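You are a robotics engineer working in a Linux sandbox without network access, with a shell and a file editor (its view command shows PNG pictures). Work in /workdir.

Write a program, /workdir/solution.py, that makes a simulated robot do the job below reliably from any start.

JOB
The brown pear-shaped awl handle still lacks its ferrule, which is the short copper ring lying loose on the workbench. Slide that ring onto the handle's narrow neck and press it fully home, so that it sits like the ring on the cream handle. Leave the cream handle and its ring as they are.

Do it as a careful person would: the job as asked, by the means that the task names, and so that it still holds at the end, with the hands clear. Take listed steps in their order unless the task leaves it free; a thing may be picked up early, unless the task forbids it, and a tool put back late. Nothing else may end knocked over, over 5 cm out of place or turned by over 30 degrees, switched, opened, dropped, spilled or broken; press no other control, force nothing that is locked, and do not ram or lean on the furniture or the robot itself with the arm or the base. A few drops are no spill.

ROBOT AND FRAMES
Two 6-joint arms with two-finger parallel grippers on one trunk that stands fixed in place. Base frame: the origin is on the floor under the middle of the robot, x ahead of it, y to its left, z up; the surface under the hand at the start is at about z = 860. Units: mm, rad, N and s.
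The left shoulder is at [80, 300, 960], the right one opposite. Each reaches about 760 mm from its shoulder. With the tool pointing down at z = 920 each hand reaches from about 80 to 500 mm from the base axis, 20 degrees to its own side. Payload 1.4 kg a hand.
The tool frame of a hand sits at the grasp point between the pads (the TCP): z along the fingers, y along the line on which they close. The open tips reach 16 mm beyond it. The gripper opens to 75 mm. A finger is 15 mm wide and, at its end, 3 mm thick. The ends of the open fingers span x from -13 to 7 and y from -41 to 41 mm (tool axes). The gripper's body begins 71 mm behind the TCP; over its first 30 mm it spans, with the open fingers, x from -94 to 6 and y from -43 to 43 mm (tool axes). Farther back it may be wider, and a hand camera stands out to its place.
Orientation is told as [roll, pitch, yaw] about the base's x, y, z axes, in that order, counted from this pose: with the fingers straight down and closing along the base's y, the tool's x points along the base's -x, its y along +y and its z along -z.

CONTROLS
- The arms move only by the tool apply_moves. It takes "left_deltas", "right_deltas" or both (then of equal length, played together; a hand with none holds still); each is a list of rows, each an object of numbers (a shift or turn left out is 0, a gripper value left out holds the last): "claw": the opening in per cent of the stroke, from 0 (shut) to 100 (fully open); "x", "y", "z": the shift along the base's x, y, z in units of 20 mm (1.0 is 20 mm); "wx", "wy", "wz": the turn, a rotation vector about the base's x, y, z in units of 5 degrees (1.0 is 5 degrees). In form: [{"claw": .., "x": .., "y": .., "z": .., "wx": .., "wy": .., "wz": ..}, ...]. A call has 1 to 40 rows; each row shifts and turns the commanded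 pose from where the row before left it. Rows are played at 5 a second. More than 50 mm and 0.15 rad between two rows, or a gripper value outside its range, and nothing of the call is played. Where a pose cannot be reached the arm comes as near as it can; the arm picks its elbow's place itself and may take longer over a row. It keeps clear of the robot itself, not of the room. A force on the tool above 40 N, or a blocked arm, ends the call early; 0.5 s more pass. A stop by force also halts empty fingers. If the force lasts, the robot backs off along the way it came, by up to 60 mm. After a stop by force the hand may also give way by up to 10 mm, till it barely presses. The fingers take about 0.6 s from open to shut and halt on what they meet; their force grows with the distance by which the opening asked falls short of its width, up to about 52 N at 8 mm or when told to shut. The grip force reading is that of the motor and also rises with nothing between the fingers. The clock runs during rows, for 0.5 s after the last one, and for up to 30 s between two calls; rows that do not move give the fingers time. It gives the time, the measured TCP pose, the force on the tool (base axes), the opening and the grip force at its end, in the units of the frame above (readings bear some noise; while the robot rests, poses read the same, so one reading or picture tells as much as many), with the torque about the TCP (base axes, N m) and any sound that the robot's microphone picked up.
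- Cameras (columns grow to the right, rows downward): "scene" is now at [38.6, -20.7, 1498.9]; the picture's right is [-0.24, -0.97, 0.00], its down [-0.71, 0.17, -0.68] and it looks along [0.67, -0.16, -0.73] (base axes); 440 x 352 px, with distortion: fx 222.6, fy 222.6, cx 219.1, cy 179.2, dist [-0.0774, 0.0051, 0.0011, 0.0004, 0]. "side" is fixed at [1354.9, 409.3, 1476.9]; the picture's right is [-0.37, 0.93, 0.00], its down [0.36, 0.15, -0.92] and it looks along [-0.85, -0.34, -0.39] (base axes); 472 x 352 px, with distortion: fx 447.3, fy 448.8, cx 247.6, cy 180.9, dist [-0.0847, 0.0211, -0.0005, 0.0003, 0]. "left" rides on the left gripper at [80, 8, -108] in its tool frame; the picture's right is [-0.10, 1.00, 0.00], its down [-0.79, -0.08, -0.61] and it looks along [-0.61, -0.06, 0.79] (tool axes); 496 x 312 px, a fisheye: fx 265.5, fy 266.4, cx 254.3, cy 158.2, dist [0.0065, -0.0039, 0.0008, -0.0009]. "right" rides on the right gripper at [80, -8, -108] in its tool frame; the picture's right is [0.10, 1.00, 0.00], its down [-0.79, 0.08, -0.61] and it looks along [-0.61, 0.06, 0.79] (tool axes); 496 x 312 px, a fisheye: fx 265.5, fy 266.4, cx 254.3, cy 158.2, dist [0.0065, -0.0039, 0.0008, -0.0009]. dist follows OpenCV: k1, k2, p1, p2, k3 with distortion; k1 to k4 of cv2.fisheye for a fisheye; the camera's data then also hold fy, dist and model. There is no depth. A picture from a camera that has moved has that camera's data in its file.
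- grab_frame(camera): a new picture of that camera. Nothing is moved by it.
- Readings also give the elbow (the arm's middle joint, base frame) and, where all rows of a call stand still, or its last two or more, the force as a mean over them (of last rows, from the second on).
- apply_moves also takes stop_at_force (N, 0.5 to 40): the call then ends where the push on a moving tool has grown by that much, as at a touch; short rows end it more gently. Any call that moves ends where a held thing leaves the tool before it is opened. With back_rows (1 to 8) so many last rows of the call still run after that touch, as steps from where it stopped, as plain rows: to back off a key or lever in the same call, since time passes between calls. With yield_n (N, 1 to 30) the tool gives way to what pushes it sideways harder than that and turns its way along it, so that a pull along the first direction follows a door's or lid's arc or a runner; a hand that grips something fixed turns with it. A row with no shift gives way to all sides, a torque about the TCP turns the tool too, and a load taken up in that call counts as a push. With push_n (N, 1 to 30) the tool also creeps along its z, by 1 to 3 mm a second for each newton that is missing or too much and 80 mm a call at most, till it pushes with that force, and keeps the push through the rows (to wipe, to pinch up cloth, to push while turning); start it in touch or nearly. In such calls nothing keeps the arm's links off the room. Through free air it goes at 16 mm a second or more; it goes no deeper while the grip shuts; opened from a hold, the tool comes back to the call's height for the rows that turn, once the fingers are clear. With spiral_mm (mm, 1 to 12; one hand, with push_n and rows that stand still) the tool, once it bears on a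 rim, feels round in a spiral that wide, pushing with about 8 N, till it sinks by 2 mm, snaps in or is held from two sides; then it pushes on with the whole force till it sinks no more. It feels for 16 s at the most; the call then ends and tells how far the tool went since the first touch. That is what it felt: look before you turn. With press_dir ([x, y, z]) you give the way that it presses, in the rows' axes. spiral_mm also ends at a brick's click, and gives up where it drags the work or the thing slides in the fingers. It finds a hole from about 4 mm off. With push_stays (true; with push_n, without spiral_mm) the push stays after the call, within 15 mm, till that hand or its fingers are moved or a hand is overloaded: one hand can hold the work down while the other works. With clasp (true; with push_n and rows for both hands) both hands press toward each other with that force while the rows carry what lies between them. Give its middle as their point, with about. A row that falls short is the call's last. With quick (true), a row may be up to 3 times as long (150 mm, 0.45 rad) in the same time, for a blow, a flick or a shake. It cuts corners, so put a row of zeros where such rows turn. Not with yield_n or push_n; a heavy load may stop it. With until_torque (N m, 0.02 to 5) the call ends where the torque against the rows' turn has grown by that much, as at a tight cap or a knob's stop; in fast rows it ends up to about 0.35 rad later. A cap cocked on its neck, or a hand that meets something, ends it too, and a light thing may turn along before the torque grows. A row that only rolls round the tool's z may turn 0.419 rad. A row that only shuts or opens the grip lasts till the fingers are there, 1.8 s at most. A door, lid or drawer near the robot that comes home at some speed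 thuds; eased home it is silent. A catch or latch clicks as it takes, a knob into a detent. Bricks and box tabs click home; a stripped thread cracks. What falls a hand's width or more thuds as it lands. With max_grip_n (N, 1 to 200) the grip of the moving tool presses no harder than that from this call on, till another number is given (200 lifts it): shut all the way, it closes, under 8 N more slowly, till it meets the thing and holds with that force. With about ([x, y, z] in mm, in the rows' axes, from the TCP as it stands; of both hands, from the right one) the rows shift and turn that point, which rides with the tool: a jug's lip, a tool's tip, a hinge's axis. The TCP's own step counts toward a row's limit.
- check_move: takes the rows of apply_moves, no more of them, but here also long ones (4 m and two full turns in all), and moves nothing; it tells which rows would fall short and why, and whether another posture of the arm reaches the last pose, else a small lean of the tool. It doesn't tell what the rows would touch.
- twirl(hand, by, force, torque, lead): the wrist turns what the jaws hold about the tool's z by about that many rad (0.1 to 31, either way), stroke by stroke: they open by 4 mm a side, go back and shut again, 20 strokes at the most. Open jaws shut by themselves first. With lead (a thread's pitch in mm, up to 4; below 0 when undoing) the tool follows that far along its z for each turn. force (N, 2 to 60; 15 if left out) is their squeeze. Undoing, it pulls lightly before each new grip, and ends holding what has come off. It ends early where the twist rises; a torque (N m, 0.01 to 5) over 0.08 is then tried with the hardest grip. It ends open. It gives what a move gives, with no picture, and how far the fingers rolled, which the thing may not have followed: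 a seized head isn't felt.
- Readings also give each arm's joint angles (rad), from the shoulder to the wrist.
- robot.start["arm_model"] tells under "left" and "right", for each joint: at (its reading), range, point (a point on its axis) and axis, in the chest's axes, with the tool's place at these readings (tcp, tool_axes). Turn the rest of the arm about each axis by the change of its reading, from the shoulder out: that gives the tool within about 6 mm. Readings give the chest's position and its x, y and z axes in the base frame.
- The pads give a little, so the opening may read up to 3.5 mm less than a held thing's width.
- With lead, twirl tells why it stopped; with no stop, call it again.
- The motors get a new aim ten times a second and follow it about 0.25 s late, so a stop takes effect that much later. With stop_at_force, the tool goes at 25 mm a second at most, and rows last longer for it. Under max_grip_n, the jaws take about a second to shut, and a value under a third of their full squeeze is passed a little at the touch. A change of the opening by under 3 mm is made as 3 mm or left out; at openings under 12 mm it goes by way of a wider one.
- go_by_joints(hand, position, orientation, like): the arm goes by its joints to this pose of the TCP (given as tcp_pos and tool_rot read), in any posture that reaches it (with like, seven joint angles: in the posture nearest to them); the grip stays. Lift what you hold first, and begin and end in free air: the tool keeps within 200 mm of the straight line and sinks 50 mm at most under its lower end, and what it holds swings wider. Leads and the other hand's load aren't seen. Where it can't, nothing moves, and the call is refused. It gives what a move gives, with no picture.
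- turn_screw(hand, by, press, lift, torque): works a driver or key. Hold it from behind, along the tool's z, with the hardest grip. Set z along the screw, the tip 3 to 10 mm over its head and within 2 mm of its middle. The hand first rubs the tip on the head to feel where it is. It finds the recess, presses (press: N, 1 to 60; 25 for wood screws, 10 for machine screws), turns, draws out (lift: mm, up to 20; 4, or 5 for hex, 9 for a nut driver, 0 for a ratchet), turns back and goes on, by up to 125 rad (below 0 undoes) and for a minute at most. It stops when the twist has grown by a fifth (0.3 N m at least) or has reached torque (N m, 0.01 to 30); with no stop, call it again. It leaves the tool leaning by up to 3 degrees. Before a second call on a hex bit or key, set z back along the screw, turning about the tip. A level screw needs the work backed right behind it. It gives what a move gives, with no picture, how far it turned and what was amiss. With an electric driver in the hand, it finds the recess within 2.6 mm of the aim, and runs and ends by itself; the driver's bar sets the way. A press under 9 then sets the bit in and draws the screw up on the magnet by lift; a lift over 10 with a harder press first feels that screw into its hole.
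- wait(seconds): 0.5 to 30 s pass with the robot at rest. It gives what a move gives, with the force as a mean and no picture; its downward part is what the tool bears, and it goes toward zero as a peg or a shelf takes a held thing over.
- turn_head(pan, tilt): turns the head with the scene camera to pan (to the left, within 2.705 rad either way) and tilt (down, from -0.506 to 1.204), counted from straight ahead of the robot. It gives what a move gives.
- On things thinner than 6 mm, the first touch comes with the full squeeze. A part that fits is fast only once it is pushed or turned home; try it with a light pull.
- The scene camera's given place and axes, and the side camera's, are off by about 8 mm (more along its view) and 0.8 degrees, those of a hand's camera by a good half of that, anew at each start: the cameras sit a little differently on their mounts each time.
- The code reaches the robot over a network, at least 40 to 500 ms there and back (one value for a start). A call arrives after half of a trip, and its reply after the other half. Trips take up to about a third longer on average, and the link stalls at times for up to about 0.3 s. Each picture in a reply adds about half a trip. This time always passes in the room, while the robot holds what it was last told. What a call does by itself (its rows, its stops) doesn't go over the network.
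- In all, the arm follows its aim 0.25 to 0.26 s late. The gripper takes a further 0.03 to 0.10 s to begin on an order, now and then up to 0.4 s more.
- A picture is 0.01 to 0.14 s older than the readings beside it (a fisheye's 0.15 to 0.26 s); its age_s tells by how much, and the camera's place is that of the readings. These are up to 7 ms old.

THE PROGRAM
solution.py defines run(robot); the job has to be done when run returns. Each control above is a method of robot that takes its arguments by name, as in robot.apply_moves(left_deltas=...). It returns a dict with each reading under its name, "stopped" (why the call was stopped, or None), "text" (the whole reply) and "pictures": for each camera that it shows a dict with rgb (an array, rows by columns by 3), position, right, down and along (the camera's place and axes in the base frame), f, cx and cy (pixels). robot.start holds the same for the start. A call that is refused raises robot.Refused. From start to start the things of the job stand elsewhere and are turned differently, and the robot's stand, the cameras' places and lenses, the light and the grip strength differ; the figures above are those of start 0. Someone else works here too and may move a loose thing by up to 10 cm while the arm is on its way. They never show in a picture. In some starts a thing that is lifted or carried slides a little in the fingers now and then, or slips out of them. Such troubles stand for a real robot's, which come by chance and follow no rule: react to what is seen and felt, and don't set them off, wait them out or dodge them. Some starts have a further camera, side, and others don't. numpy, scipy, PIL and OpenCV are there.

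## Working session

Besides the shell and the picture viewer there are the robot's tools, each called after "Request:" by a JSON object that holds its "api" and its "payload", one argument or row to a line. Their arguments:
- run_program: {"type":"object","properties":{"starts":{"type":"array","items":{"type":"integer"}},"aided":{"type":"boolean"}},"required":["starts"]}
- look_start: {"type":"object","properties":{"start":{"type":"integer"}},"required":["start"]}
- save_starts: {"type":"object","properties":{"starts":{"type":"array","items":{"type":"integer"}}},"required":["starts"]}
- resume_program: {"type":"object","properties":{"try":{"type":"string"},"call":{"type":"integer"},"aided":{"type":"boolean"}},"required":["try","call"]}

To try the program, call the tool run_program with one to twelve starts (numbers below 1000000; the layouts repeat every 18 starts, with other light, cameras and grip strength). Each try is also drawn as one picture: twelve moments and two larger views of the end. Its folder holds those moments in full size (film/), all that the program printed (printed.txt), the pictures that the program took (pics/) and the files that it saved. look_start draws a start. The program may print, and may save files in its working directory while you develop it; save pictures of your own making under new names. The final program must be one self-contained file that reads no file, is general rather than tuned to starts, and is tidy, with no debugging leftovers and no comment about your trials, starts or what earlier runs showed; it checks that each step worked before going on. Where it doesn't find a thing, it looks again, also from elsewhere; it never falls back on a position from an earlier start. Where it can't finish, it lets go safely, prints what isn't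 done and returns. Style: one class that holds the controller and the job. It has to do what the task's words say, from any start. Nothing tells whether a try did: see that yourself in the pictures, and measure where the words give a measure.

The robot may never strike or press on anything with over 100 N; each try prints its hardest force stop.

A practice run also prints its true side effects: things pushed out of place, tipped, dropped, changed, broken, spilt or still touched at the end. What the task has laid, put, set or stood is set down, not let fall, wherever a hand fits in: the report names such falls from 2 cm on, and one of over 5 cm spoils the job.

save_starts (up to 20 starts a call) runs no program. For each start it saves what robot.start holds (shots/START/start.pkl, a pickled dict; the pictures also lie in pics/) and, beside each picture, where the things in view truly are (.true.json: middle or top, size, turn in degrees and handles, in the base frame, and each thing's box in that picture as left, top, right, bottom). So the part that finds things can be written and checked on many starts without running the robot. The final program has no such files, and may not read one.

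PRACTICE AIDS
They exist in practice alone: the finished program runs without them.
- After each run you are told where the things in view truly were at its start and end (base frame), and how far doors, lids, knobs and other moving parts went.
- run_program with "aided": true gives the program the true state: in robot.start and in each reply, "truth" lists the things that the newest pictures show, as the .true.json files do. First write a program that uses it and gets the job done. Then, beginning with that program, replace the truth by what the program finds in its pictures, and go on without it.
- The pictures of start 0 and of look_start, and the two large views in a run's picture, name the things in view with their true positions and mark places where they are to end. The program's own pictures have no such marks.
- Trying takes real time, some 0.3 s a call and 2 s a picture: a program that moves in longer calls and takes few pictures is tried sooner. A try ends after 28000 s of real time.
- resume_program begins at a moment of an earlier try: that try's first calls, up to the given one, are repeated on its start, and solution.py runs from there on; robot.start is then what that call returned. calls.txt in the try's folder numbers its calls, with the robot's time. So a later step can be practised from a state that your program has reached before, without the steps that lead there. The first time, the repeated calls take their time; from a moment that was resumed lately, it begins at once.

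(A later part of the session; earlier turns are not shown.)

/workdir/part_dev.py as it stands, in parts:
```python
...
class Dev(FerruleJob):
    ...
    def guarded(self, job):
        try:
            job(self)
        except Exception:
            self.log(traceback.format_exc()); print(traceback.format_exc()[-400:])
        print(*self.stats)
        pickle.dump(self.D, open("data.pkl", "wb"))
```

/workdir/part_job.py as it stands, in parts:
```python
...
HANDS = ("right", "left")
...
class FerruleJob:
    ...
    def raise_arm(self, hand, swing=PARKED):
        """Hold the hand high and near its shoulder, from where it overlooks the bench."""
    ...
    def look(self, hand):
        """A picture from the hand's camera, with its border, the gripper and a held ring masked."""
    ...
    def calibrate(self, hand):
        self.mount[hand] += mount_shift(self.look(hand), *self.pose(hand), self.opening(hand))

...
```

```bash
cd /workdir && cut -c1-190 runs/026_start19/log.txt
```

```text
1    mv right [-42.2   0.  105.6] err [-0.8 -0.4  2. ]  r 296 z 990 w 75.0
2    mv right [103.5  23.8  88. ] err [ 3.   0.2 -1. ] [-0.1 -0.3  0.1] r 400 z 1080 w 75.0
4    mv left [-40.   -0.   99.9] err [-0.4  0.   1.6]  r 293 z 990 w 75.0
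5    mv left [106.1 -21.1  88.4] err [ 2.2  0.1 -2.8] [ 0.1  0.2 -0.2] r 400 z 1080 w 75.0
6 == fetch_ring
6 == search
7    mv left [ -26.5 -137.3    2.8] err [-0.8 -2.2 -0.7] [-0.2  0.4 -0.4] r 400 z 1080 w 75.0
8 handle? [616.5 118.  851.3] 0.09 0.28 0.63 0.28 off [-22.5  16.   -8.7]
8 handle? [556.4 349.8 852.7] 0.06 0.11 0.03 -0.41 off [-82.6 247.8  -7.3]
8 handle? [679.2 -32.  861.7] 0.06 0.15 0.5 0.11 off [  40.2 -134.     1.7]
8 handle? [721.8 -72.9 864.6] 0.05 0.13 0.45 0.03 off [  82.8 -174.9    4.6]
8 handle? [466.6 196.  855.5] 0.04 0.0 0.51 -0.03 off [-172.4   94.    -4.5]
8 == end search (array([616.5, 118. , 851.3]), 'left') t 11.5
9    mv left [-25.  139.3   0.7] err [-2.5  1.3 -0.4] [0.3 0.2 0.7] r 400 z 1080 w 75.0
9 == search
10    mv right [-27.5 136.7   0.5] err [-0.2  0.5 -0.7] [ 0.2  0.6 -0.1] r 400 z 1080 w 75.0
11 ring? [583.7 -37.  867.2] 0.99 0.97 0.99 off [31.7 20.   7.2]
11 ring? [ 523.8 -301.9  910.9] 0.18 0.87 -0.11 off [ -28.2 -244.9   50.9]
11 ring? [ 544.5 -285.5  910.3] 0.14 0.87 -0.15 off [  -7.5 -228.5   50.3]
11 ring? [ 535.7 -373.6  886.1] 0.14 0.91 0.13 off [ -16.3 -316.6   26.1]
11 == end search (array([583.7, -37. , 867.2]), 'right') t 16.4
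11 == take_ring
12    mv right [109.8  32.7 -81. ] err [ 0.  -0.1  0.7] [-0.1 -0.1 -0.2] r 510 z 998 w 38.0
13 ring [565.2 -41.8 874.4] [-4.8 -1.1] 0.97 1.59 true [552. -57. 867.] 0
13 miss [  40.2    6.4 -107.8]
14    mv right [ 25.5   5.  -70.4] err [-1.2  0.2 -2.3] [-0.1  0.1 -0.2] r 536 z 928 w 38.0
15 ring [557.1 -42.4 874.8] [-5.3 -0.6] 0.97 1.82 true [552. -57. 867.] 0
15 miss [ 14.5   3.1 -32.4]
16    mv right [  9.9   2.6 -20.7] err [2.3 0.2 3.2] [-0.  -0.7 -0.2] r 545 z 905 w 38.0
17 ring [554.5 -42.5 875.1] [-5.1 -0.6] 0.98 1.66 true [552. -57. 867.] 0
17 miss [  1.4   1.1 -13.5]
18    mv right [  2.6   0.7 -13.4] err [ 0.8 -0.5 -0.8] [ 0.2 -0.1 -0.1] r 549 z 895 w 38.0
19 ring [553.4 -42.4 874.6] [-5.2 -0.8] 0.97 1.78 true [552. -57. 867.] 0
19 miss [-1.7  1.   0.5]
21    mv right [-1.7  0.6 19.9] err [-1.4 -0.5 -3.6]  r 549 z 915 w 15.4
21 == end take_ring True t 30.5
21 == end fetch_ring None t 30.5
21 == fetch_handle
22    mv right [ -22.  -122.8   12.9] err [-0.6 -1.1 -2. ] [-0.1  0.5  0.1] r 540 z 924 w 15.4
22 == carry_handle
22 == search
23    mv left [ -23.4 -139.2    0.5] err [-0.9 -1.4 -1.9] [-0.3  0.3 -0.9] r 400 z 1080 w 75.0
24 handle? [614.  117.3 853.1] 0.09 0.25 0.63 0.25 off [-25.   15.3  -6.9]
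24 handle? [674.3 -28.8 866.6] 0.06 0.16 0.49 0.1 off [  35.3 -130.8    6.6]
24 handle? [557.2 361.6 855.8] 0.04 0.05 0.28 -0.2 off [-81.8 259.6  -4.2]
24 handle? [714.7 -68.9 869.4] 0.04 0.12 0.45 0.02 off [  75.7 -170.9    9.4]
24 handle? [629.  403.8 855. ] 0.04 0.04 0.25 -0.26 off [-10.  301.8  -5. ]
24 == end search (array([614. , 117.3, 853.1]), 'left') t 35.4
25    mv left [ 85.4  41.6 -82. ] err [-0.1  2.2 -4.9] [-0.2  0.5  0.5] r 486 z 996 w 75.0
26 handle [630.9 112.1 843.2] [-2.  -0.1] 0.28 true [639. 102. 900.] 0
26 miss [109.3  -3.8 -95.6]
27    mv left [ 73.6  -3.4 -57.1] err [-0.5 -1.   0.6] [-0.1  0.2 -0.3] r 560 z 934 w 75.0
28 handle [636.4 105.1 845.9] [-0.  -0.6] 0.25 true [639. 102. 900.] 0
28 miss [ 47.2  -3.5 -33.4]
29    mv left [ 32.3  -3.4 -19. ] err [-0.7 -0.9  0.7] [-0.1 -0.1  0. ] r 592 z 915 w 75.0
30 handle [637.2 104.2 847.7] [ 3.8 -2.1] 0.27 true [639. 102. 900.] 0
30 miss [ 18.9   0.3 -12.5]
31    mv left [12.7  0.4 -7.3] err [-0.3  0.1  0.7] [-0.1 -0.   0. ] r 604 z 909 w 75.0
32 handle [638.3 104.  848.5] [ 3.4 -1.9] 0.23 true [639. 102. 900.] 0
32 miss [ 8.6 -0.  -5. ]
33    mv left [ 8.5  0.1 -5.3] err [-0.1  0.   1.1] [-0.1 -0.1  0.1] r 612 z 904 w 75.0
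34 handle [639.2 103.5 849.3] [ 3.  -1.9] 0.23 true [639. 102. 900.] 0
34 miss [ 1.6 -0.3 -0.3]
35 gripped 20.7
36    mv left [ 0.  0. 20.] err [-1.   0.6 -4.9]  r 614 z 926 w 20.7
37    mv left [ -71.9 -203.7    4.9] err [-1.   0.6 -1.1] [-0.   0.2  0.4] r 578 z 926 w 19.6
38    mv left [ 1.1 -0.2 -9. ] err [-0.9  0.4  0.8] [-0.  -0.1  0. ] r 578 z 916 w 19.6
38 lowered -8.2 10.7
39    mv left [ 0.9 -0.5 -9. ] err [-0.7  0.4  1.5] [-0.  -0.2  0. ] r 578 z 908 w 19.6
39 lowered -7.5 3.2
40    mv left [ 0.7 -0.4 -9. ] err [ 2.8 -0.4  7.9] [ 0.1 -1.4  0. ] r 578 z 900 w 19.6
40 lowered -1.1 2.1
41    mv left [0. 0. 1.] err [-0.1  0.8  0.7]  r 581 z 909 w 19.6
43    mv left [-76.3  -1.3  64.6] err [ 1.6 -0.7  2.8]  r 504 z 975 w 75.0
44 handle [501.1 -58.8 846.9] [ 3.5 -3.2] 0.29 true [504. -72. 900.] 0
44 == end carry_handle True t 66.8
45    mv left [-4.9 -0.  12.2] err [-0.3  0.4  1.6]  r 501 z 990 w 75.0
46    mv left [-180.   238.2   88.4] err [-0.5  1.1 -0.2] [0.2 0.3 0.2] r 400 z 1080 w 75.0
46 == end fetch_handle None t 72.4
46 == put_ring_on
47    mv right [-58.2   0.   72.5] err [-3.2  0.9 -2.4] [ 0.1  0.6 -0.1] r 481 z 995 w 15.4
48    mv right [-79.3  94.3  14.9] err [-2.5 -1.  -0.1] [-0.1  0.6 -0.3] r 410 z 1007 w 15.4
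49 held [ 7.6 -0.1 20.4] 30.73 0.97
49 handle [519.3 -57.  879. ] [-5. -1.] 0.33 true [504. -72. 900.] 0
50    mv right [62.1  6.6 -3.4] err [ 1.3  1.4 -0.7] [ 0.1 -0.2  0.3] r 469 z 1004 w 15.4
51 held [ 7.3 -0.3 20.2] 30.81 0.98
51 handle [516.6 -57.1 875.5] [-4.8 -0.8] 0.28 true [504. -72. 900.] 0
52    mv right [ 20.6  -0.6 -14.7] err [ 2.4 -1.2  0.8] [ 0.  -0.4 -0.1] r 491 z 988 w 15.4
53 held [ 7.1 -0.  20.1] 30.57 0.98
53 handle [515.6 -58.7 874.2] [-4.9 -0.6] 0.28 true [504. -72. 900.] 0
54    mv right [-5.3  0.4 -5.3] err [-0.5  1.  -0.3] [-0.1  0.3  0.3] r 488 z 984 w 15.4
55 held [ 7.3 -0.4 20.3] 30.38 0.96
55 handle [513.8 -59.3 878.6] [-4.9 -0.7] 0.35 true [504. -72. 900.] 0
55 righting [ 1.6 -0.1 -4.6]
56    mv right [ 5.6 -1.  -1.6] err [ 0.8 -0.9 -0.1] [ 0.1 -0.  -0. ] r 493 z 982 w 15.4
57 held [ 7.3 -0.5 20.3] 30.35 0.97
57 handle [514.2 -61.2 877.3] [-4.9 -0.7] 0.34 true [504. -72. 900.] 0
57 at [-2.2  0.9  6. ] true [-2.7  1.4  5. ] [504. -72. 900.] 0 10
58    mv right [-0.6 -0.2 -8.3] err [3.6 0.8 3.6] [ 0.  -1.1  0.1] r 494 z 973 w 15.4
59    mv right [ 4.8 -0.8 -1.9] err [-0.3 -0.4 -0.3] [ 0.  -0.1 -0. ] r 502 z 975 w 15.4
59 dragged [ 4.7  0.5 -1.5]  true [-2.7  1.4  5. ] [504. -72. 900.] 0 10
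61 pushed [ 3.1  1.5 -2.5]  true [-2.7  1.4  5. ] [504. -72. 900.] 0 10
62    mv right [ 3.9 -1.6 -4.5] err [-3.3 -0.4 -6.3] [-0.1  1.4 -0.1] r 504 z 969 w 15.4
63 held [ 7.2 -0.4 20.1] 30.98 0.96
63 handle [509.7 -63.  871.9] [-2.3 -0.3] 0.3 true [502. -74. 900.] 2
63 righted [-0.8  0.2 -9.6] 10 5 true [  0.9  -0.5 -10. ] [502. -74. 900.] 2 5
66    mv right [-20.1   1.1  34.5] err [0.3 0.3 1.5]  r 482 z 998 w 32.2
66 == end put_ring_on None t 102.9
66 == press_home
67    mv right [ 2.9 -2.   8.7] err [-0.  -0.  -0.7] [ 0.1 -0.   0. ] r 486 z 1009 w 32.2
69    mv right [ 13.5   1.5 -20.2] err [0.7 0.5 1.5] [-0.1 -0.4 -0.1] r 499 z 988 w 11.3
70 handle [511.5 -60.6 873.4] [-4.9 -0.7] 0.27 true [501. -74. 900.] 0
70 recess [0.4 0.2 0.3] 0.97 1.33 true [  0.   0. -13.] [501. -74. 900.] 0 0
70 over [ 1.5 -2.  20. ] true [  0.   0. -13.] [501. -74. 900.] 0 0
71    mv right [ -0.6   1.7 -10.1] err [ 0.   0.1 -1. ] [ 0.1 -0.   0. ] r 499 z 980 w 11.3
72 handle [509.8 -59.9 873.5] [-4.6 -0.8] 0.27 true [501. -74. 900.] 0
72 over [ 0.7 -1.   8.8] true [  0.   0. -13.] [501. -74. 900.] 0 0
73    mv right [-0.3  0.9 -4.9] err [ 0.5 -0.5 -0.4] [-0.1 -0.   0. ] r 499 z 974 w 11.3
74 handle [509.9 -60.  873.3] [-4.9 -0.8] 0.29 true [501. -74. 900.] 0
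74 over [ 0.7 -0.6  3.7] true [  0.   0. -13.] [501. -74. 900.] 0 0
75    mv right [-0.3 -0.2 -5.2] err [ 1.8 -0.3  4.4]  r 499 z 968 w 11.5
76 press 3 [-2.  -0.5 -2.5]
77 press 8 [-1.6  0.3 -4.2]
78 press 13 [-3.3  0.3 -6.3]
79 STOP None ['heard: snap'] {'heard': 'snap'}
79 press 26 [ -7.8   1.7 -18.4]
80 press 13 [-4.3 -0.2 -7.5]
81 press 5 [-1.5 -0.3 -4.7]
82 press 0 [-1.4  0.  -2.3]
83    mv right [-3.8  0.1 20.4] err [-0.3 -0.4  0.8] [-0.   0.2 -0. ] r 496 z 991 w 11.3
84 handle [511.7 -60.8 875.3] [-4.8 -0.7] 0.27 true [501. -74. 900.] 0
84 recess [-0.8 -0.6 -0.6] 0.96 0.2 true [  0.   0. -14.] [501. -74. 900.] 0 0
84 == end press_home None t 129.4
84 trouble None
84 == tidy_up
85    mv right [-134.5 -171.5   88. ] err [ 0.9  0.3 -0.2] [-0.1  0.   0.4] r 400 z 1080 w 75.0
85 == carry_handle
85 == search
86    mv left [ -26.2 -139.    -0.4] err [-0.4 -2.   1.1] [-0.3  0.2 -0.9] r 400 z 1080 w 75.0
87 handle? [481.4 -52.2 851.1] 0.08 0.29 0.63 0.29 off [-19.6  21.8  -8.9]
87 handle? [670.4 -27.5 869. ] 0.07 0.15 0.48 0.09 off [169.4  46.5   9. ]
87 handle? [732.4 -79.1 856.1] 0.05 0.18 0.44 0.08 off [231.4  -5.1  -3.9]
87 handle? [566.5 368.  854.7] 0.05 0.04 0.29 -0.21 off [ 65.5 442.   -5.3]
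87 handle? [639.1 415.2 857.8] 0.05 0.04 0.26 -0.24 off [138.1 489.2  -2.2]
87 == end search (array([481.4, -52.2, 851.1]), 'left') t 135.2
88    mv left [  33.3 -129.8  -87. ] err [ 0.6 -0.3 -1.8] [-0.1  0.3 -0. ] r 452 z 994 w 75.0
89 handle [496.5 -59.2 845.3] [-1.9  1.2] 0.27 true [501. -74. 900.] 0
89 miss [106.4   2.8 -95.2]
90    mv left [ 71.8   3.7 -56.7] err [-0.6 -0.  -0.5] [-0.1  0.3  0.2] r 525 z 935 w 75.0
91 handle [502.8 -63.4 848.2] [-1.2  0.5] 0.24 true [501. -74. 900.] 0
91 miss [ 45.7   0.6 -32.3]
92    mv left [ 31.8   0.8 -17.6] err [-0.8 -0.5 -1. ] [-0.1  0.2  0.2] r 556 z 917 w 75.0
93 handle [503.2 -65.1 849.7] [-0.3  0.1] 0.26 true [501. -74. 900.] 0
93 miss [ 17.3  -0.4 -11.1]
94    mv left [ 17.6  -0.3 -10.8] err [-0.2 -0.6 -0.4] [ 0.1  0.1 -0. ] r 573 z 905 w 75.0
95 handle [504.2 -66.8 850.2] [ 1.8 -2. ] 0.26 true [501. -74. 900.] 0
95 miss [ 3.3 -0.1  0.9]
96 gripped 20.0
97    mv left [ 0.  0. 20.] err [-1.   0.2 -3.4]  r 579 z 931 w 18.4
98    mv left [ -6.3 217.    3.4] err [-2.   0.7 -2. ] [-0.   0.4  0.5] r 611 z 931 w 18.4
99    mv left [ 1.6 -1.4 -9. ] err [ 1.7 -1.6  5. ] [-0.  -1.1 -0.3] r 611 z 920 w 18.4
99 lowered -4.0 14.0
100    mv left [-1.7  1.6 -9. ] err [2.3 0.9 8.7] [-0.  -1.3  0.1] r 611 z 916 w 18.4
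100 lowered -0.3 13.7
101    mv left [0. 0. 1.] err [ 0.4 -0.5 -0.3]  r 614 z 926 w 18.4
103    mv left [-76.9  -1.7  63.9] err [ 2.1 -1.3  2.2]  r 537 z 990 w 75.0
104 handle [640.2 105.1 845.2] [-0.6 -0.6] 0.26 true [644.  99. 900.] 0
104 == end carry_handle True t 162.8
105    mv left [-155.6  111.4   87.4] err [ 1.3  2.1 -0.2] [0.3 0.1 0.4] r 400 z 1080 w 75.0
105 == end tidy_up None t 166.1
```

```bash
cd /workdir && grep -v "   mv" runs/026_start21/log.txt | cut -c1-170 | head -75
```

```text
6 == fetch_ring
6 == search
8 handle? [498.3 153.5 861.9] 0.12 0.32 0.57 0.32 off [-15.7   2.5   1.9]
8 handle? [784.6 207.4 851.5] 0.04 0.13 0.6 0.13 off [270.6  56.4  -8.5]
8 handle? [332.4 -49.7 860. ] 0.03 0.01 0.08 -0.44 off [-181.6 -200.7    0. ]
8 handle? [ 413.6 -231.5  849.1] 0.03 0.06 0.22 -0.26 off [-100.4 -382.5  -10.9]
8 handle? [843.7 200.3 870. ] 0.03 0.06 0.67 0.06 off [329.7  49.3  10. ]
8 == end search (array([498.3, 153.5, 861.9]), 'left') t 10.6
9 == search
11 ring? [619.3 -70.7 851.8] 0.5 0.83 0.42 off [-10.7 -20.7  -8.2]
11 ring? [444.9 137.7 879.3] 0.43 0.96 0.43 off [-185.1  187.7   19.3]
11 ring? [ 570.5 -444.1  886. ] 0.42 0.97 0.41 off [ -59.5 -394.1   26. ]
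11 ring? [378.9  78.1 879.3] 0.34 0.85 0.29 off [-251.1  128.1   19.3]
11 == end search (array([444.9, 137.7, 879.3]), 'right') t 15.0
12 == search
14 ring? [597.2 -40.4 861.9] 0.23 0.92 0.23 off [-32.8   9.6   1.9]
14 ring? [626.2 240.2 930.8] 0.18 0.92 -0.28 off [ -3.8 290.2  70.8]
14 ring? [614.7 308.8 940.7] 0.13 0.94 -0.43 off [-15.3 358.8  80.7]
14 ring? [394.5  40.5 900.3] 0.13 0.93 -0.03 off [-235.5   90.5   40.3]
14 == end search (array([597.2, -40.4, 861.9]), 'left') t 19.9
14 == take_ring
16 ring [634.4 -54.2 841.8] [2.4 0. ] 0.97 0.36 true [630. -50. 867.] 0
16 miss [ 133.1    9.1 -109. ]
18 ring [631.3 -38.6 851.5] [ 3.8 -5.1] 0.95 0.23 true [630. -50. 867.] 0
18 miss [ 38.6  10.3 -32.2]
20 ring [631.7 -37.1 852.8] [ 1.8 -3.5] 0.94 0.11 true [630. -50. 867.] 0
20 ring [632.9 -41.5 852. ] [ 1.4 -1.2] 0.94 0.1 true [630. -50. 867.] 0
21 == end take_ring False t 31.3
21 == end fetch_ring the ring was not picked up t 31.3
21 trouble the ring was not picked up
21 == fetch_ring
23 == search
25 handle? [464.6 426.2 854.2] 0.09 0.23 0.28 -0.03 off [-49.4 275.2  -5.8]
25 handle? [519.7 138.4 855.9] 0.08 0.29 0.68 0.29 off [  5.7 -12.6  -4.1]
25 handle? [455.  379.3 856.5] 0.08 0.18 0.27 -0.08 off [-59.  228.3  -3.5]
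25 handle? [442.6 339.  858.7] 0.06 0.13 0.28 -0.13 off [-71.4 188.   -1.3]
25 handle? [398.8 127.1 852.2] 0.06 0.12 -0.02 -0.44 off [-115.2  -23.9   -7.8]
25 == end search (array([519.7, 138.4, 855.9]), 'right') t 38.2
26 == search
28 ring? [626.6 -63.  834.1] 0.26 0.95 0.25 off [ -3.4 -13.  -25.9]
28 ring? [634.  241.8 928. ] 0.17 0.93 -0.26 off [  4.  291.8  68. ]
28 ring? [394.2  39.7 900.8] 0.14 0.93 -0.02 off [-235.8   89.7   40.8]
28 ring? [507.6 143.9 897.2] 0.13 0.85 -0.04 off [-122.4  193.9   37.2]
28 == end search (array([626.6, -63. , 834.1]), 'left') t 42.8
29 == search
31 ring? [629.  -65.6 842.8] 0.49 0.86 0.45 off [ -1.  -15.6 -17.2]
31 ring? [415.1  61.2 932.8] 0.41 0.95 -0.07 off [-214.9  111.2   72.8]
31 ring? [ 568.5 -443.6  885.8] 0.4 0.97 0.39 off [ -61.5 -393.6   25.8]
31 ring? [377.7  80.  874.5] 0.35 0.88 0.33 off [-252.3  130.    14.5]
31 == end search (array([629. , -65.6, 842.8]), 'right') t 47.6
31 == take_ring
33 ring [630.3 -55.5 848.9] [ 3.  -0.8] 0.95 1.06 true [630. -50. 867.] 0
33 miss [ 85.3   4.8 -98.2]
35 ring [629.  -52.2 852.2] [ 3.2 -2.4] 0.95 0.72 true [630. -50. 867.] 0
35 miss [ 31.    0.7 -32.3]
37 ring [628.4 -52.6 853.9] [ 4.3 -1.6] 0.96 0.94 true [630. -50. 867.] 0
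37 miss [ 10.7   0.2 -10.8]
39 ring [629.6 -52.4 854. ] [ 3.3 -1.9] 0.95 0.84 true [630. -50. 867.] 0
39 miss [ 1.4 -0.7  0.5]
41 == end take_ring True t 60.5
41 == end fetch_ring None t 60.5
41 == fetch_handle
42 == carry_handle
42 == search
44 handle? [497.5 153.9 862.4] 0.11 0.32 0.57 0.32 off [-16.5   2.9   2.4]
44 handle? [ 660.1 -366.   863.1] 0.04 0.09 0.17 -0.28 off [ 146.1 -517.     3.1]
44 handle? [332.5 -52.4 856.9] 0.03 0.01 0.08 -0.44 off [-181.5 -203.4   -3.1]
44 handle? [ 413.8 -232.6  846.9] 0.03 0.06 0.23 -0.26 off [-100.2 -383.6  -13.1]
44 handle? [736.3 326.1 863.9] 0.03 0.06 0.62 0.06 off [222.3 175.1   3.9]
44 == end search (array([497.5, 153.9, 862.4]), 'left') t 65.1
46 handle [503.5 155.5 851.1] [-1.8  0.8] 0.29 true [514. 151. 900.] 0
46 miss [  98.8    3.4 -101.1]
48 handle [511.  155.3 849.6] [ 1.8 -0.3] 0.26 true [514. 151. 900.] 0
48 miss [ 48.2   2.4 -32. ]
50 handle [512.3 155.9 850.2] [ 4.5 -1.8] 0.26 true [514. 151. 900.] 0
```

```bash
cd /workdir && cat > exp31.py <<'E'


def job(s):
    s.tag = "survey"
    for h in HANDS:
        s.raise_arm(h); s.calibrate(h)
        for w in (0.3, 0, -.35):
            s.raise_arm(h, w); s.look(h)
    s.tag = ""
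    s.run()


def run(robot):
    s = Dev(robot); s.guarded(job)
E
cat part_vision.py part_job.py part_dev.py exp31.py > solution.py
```

```text
(no output)
```

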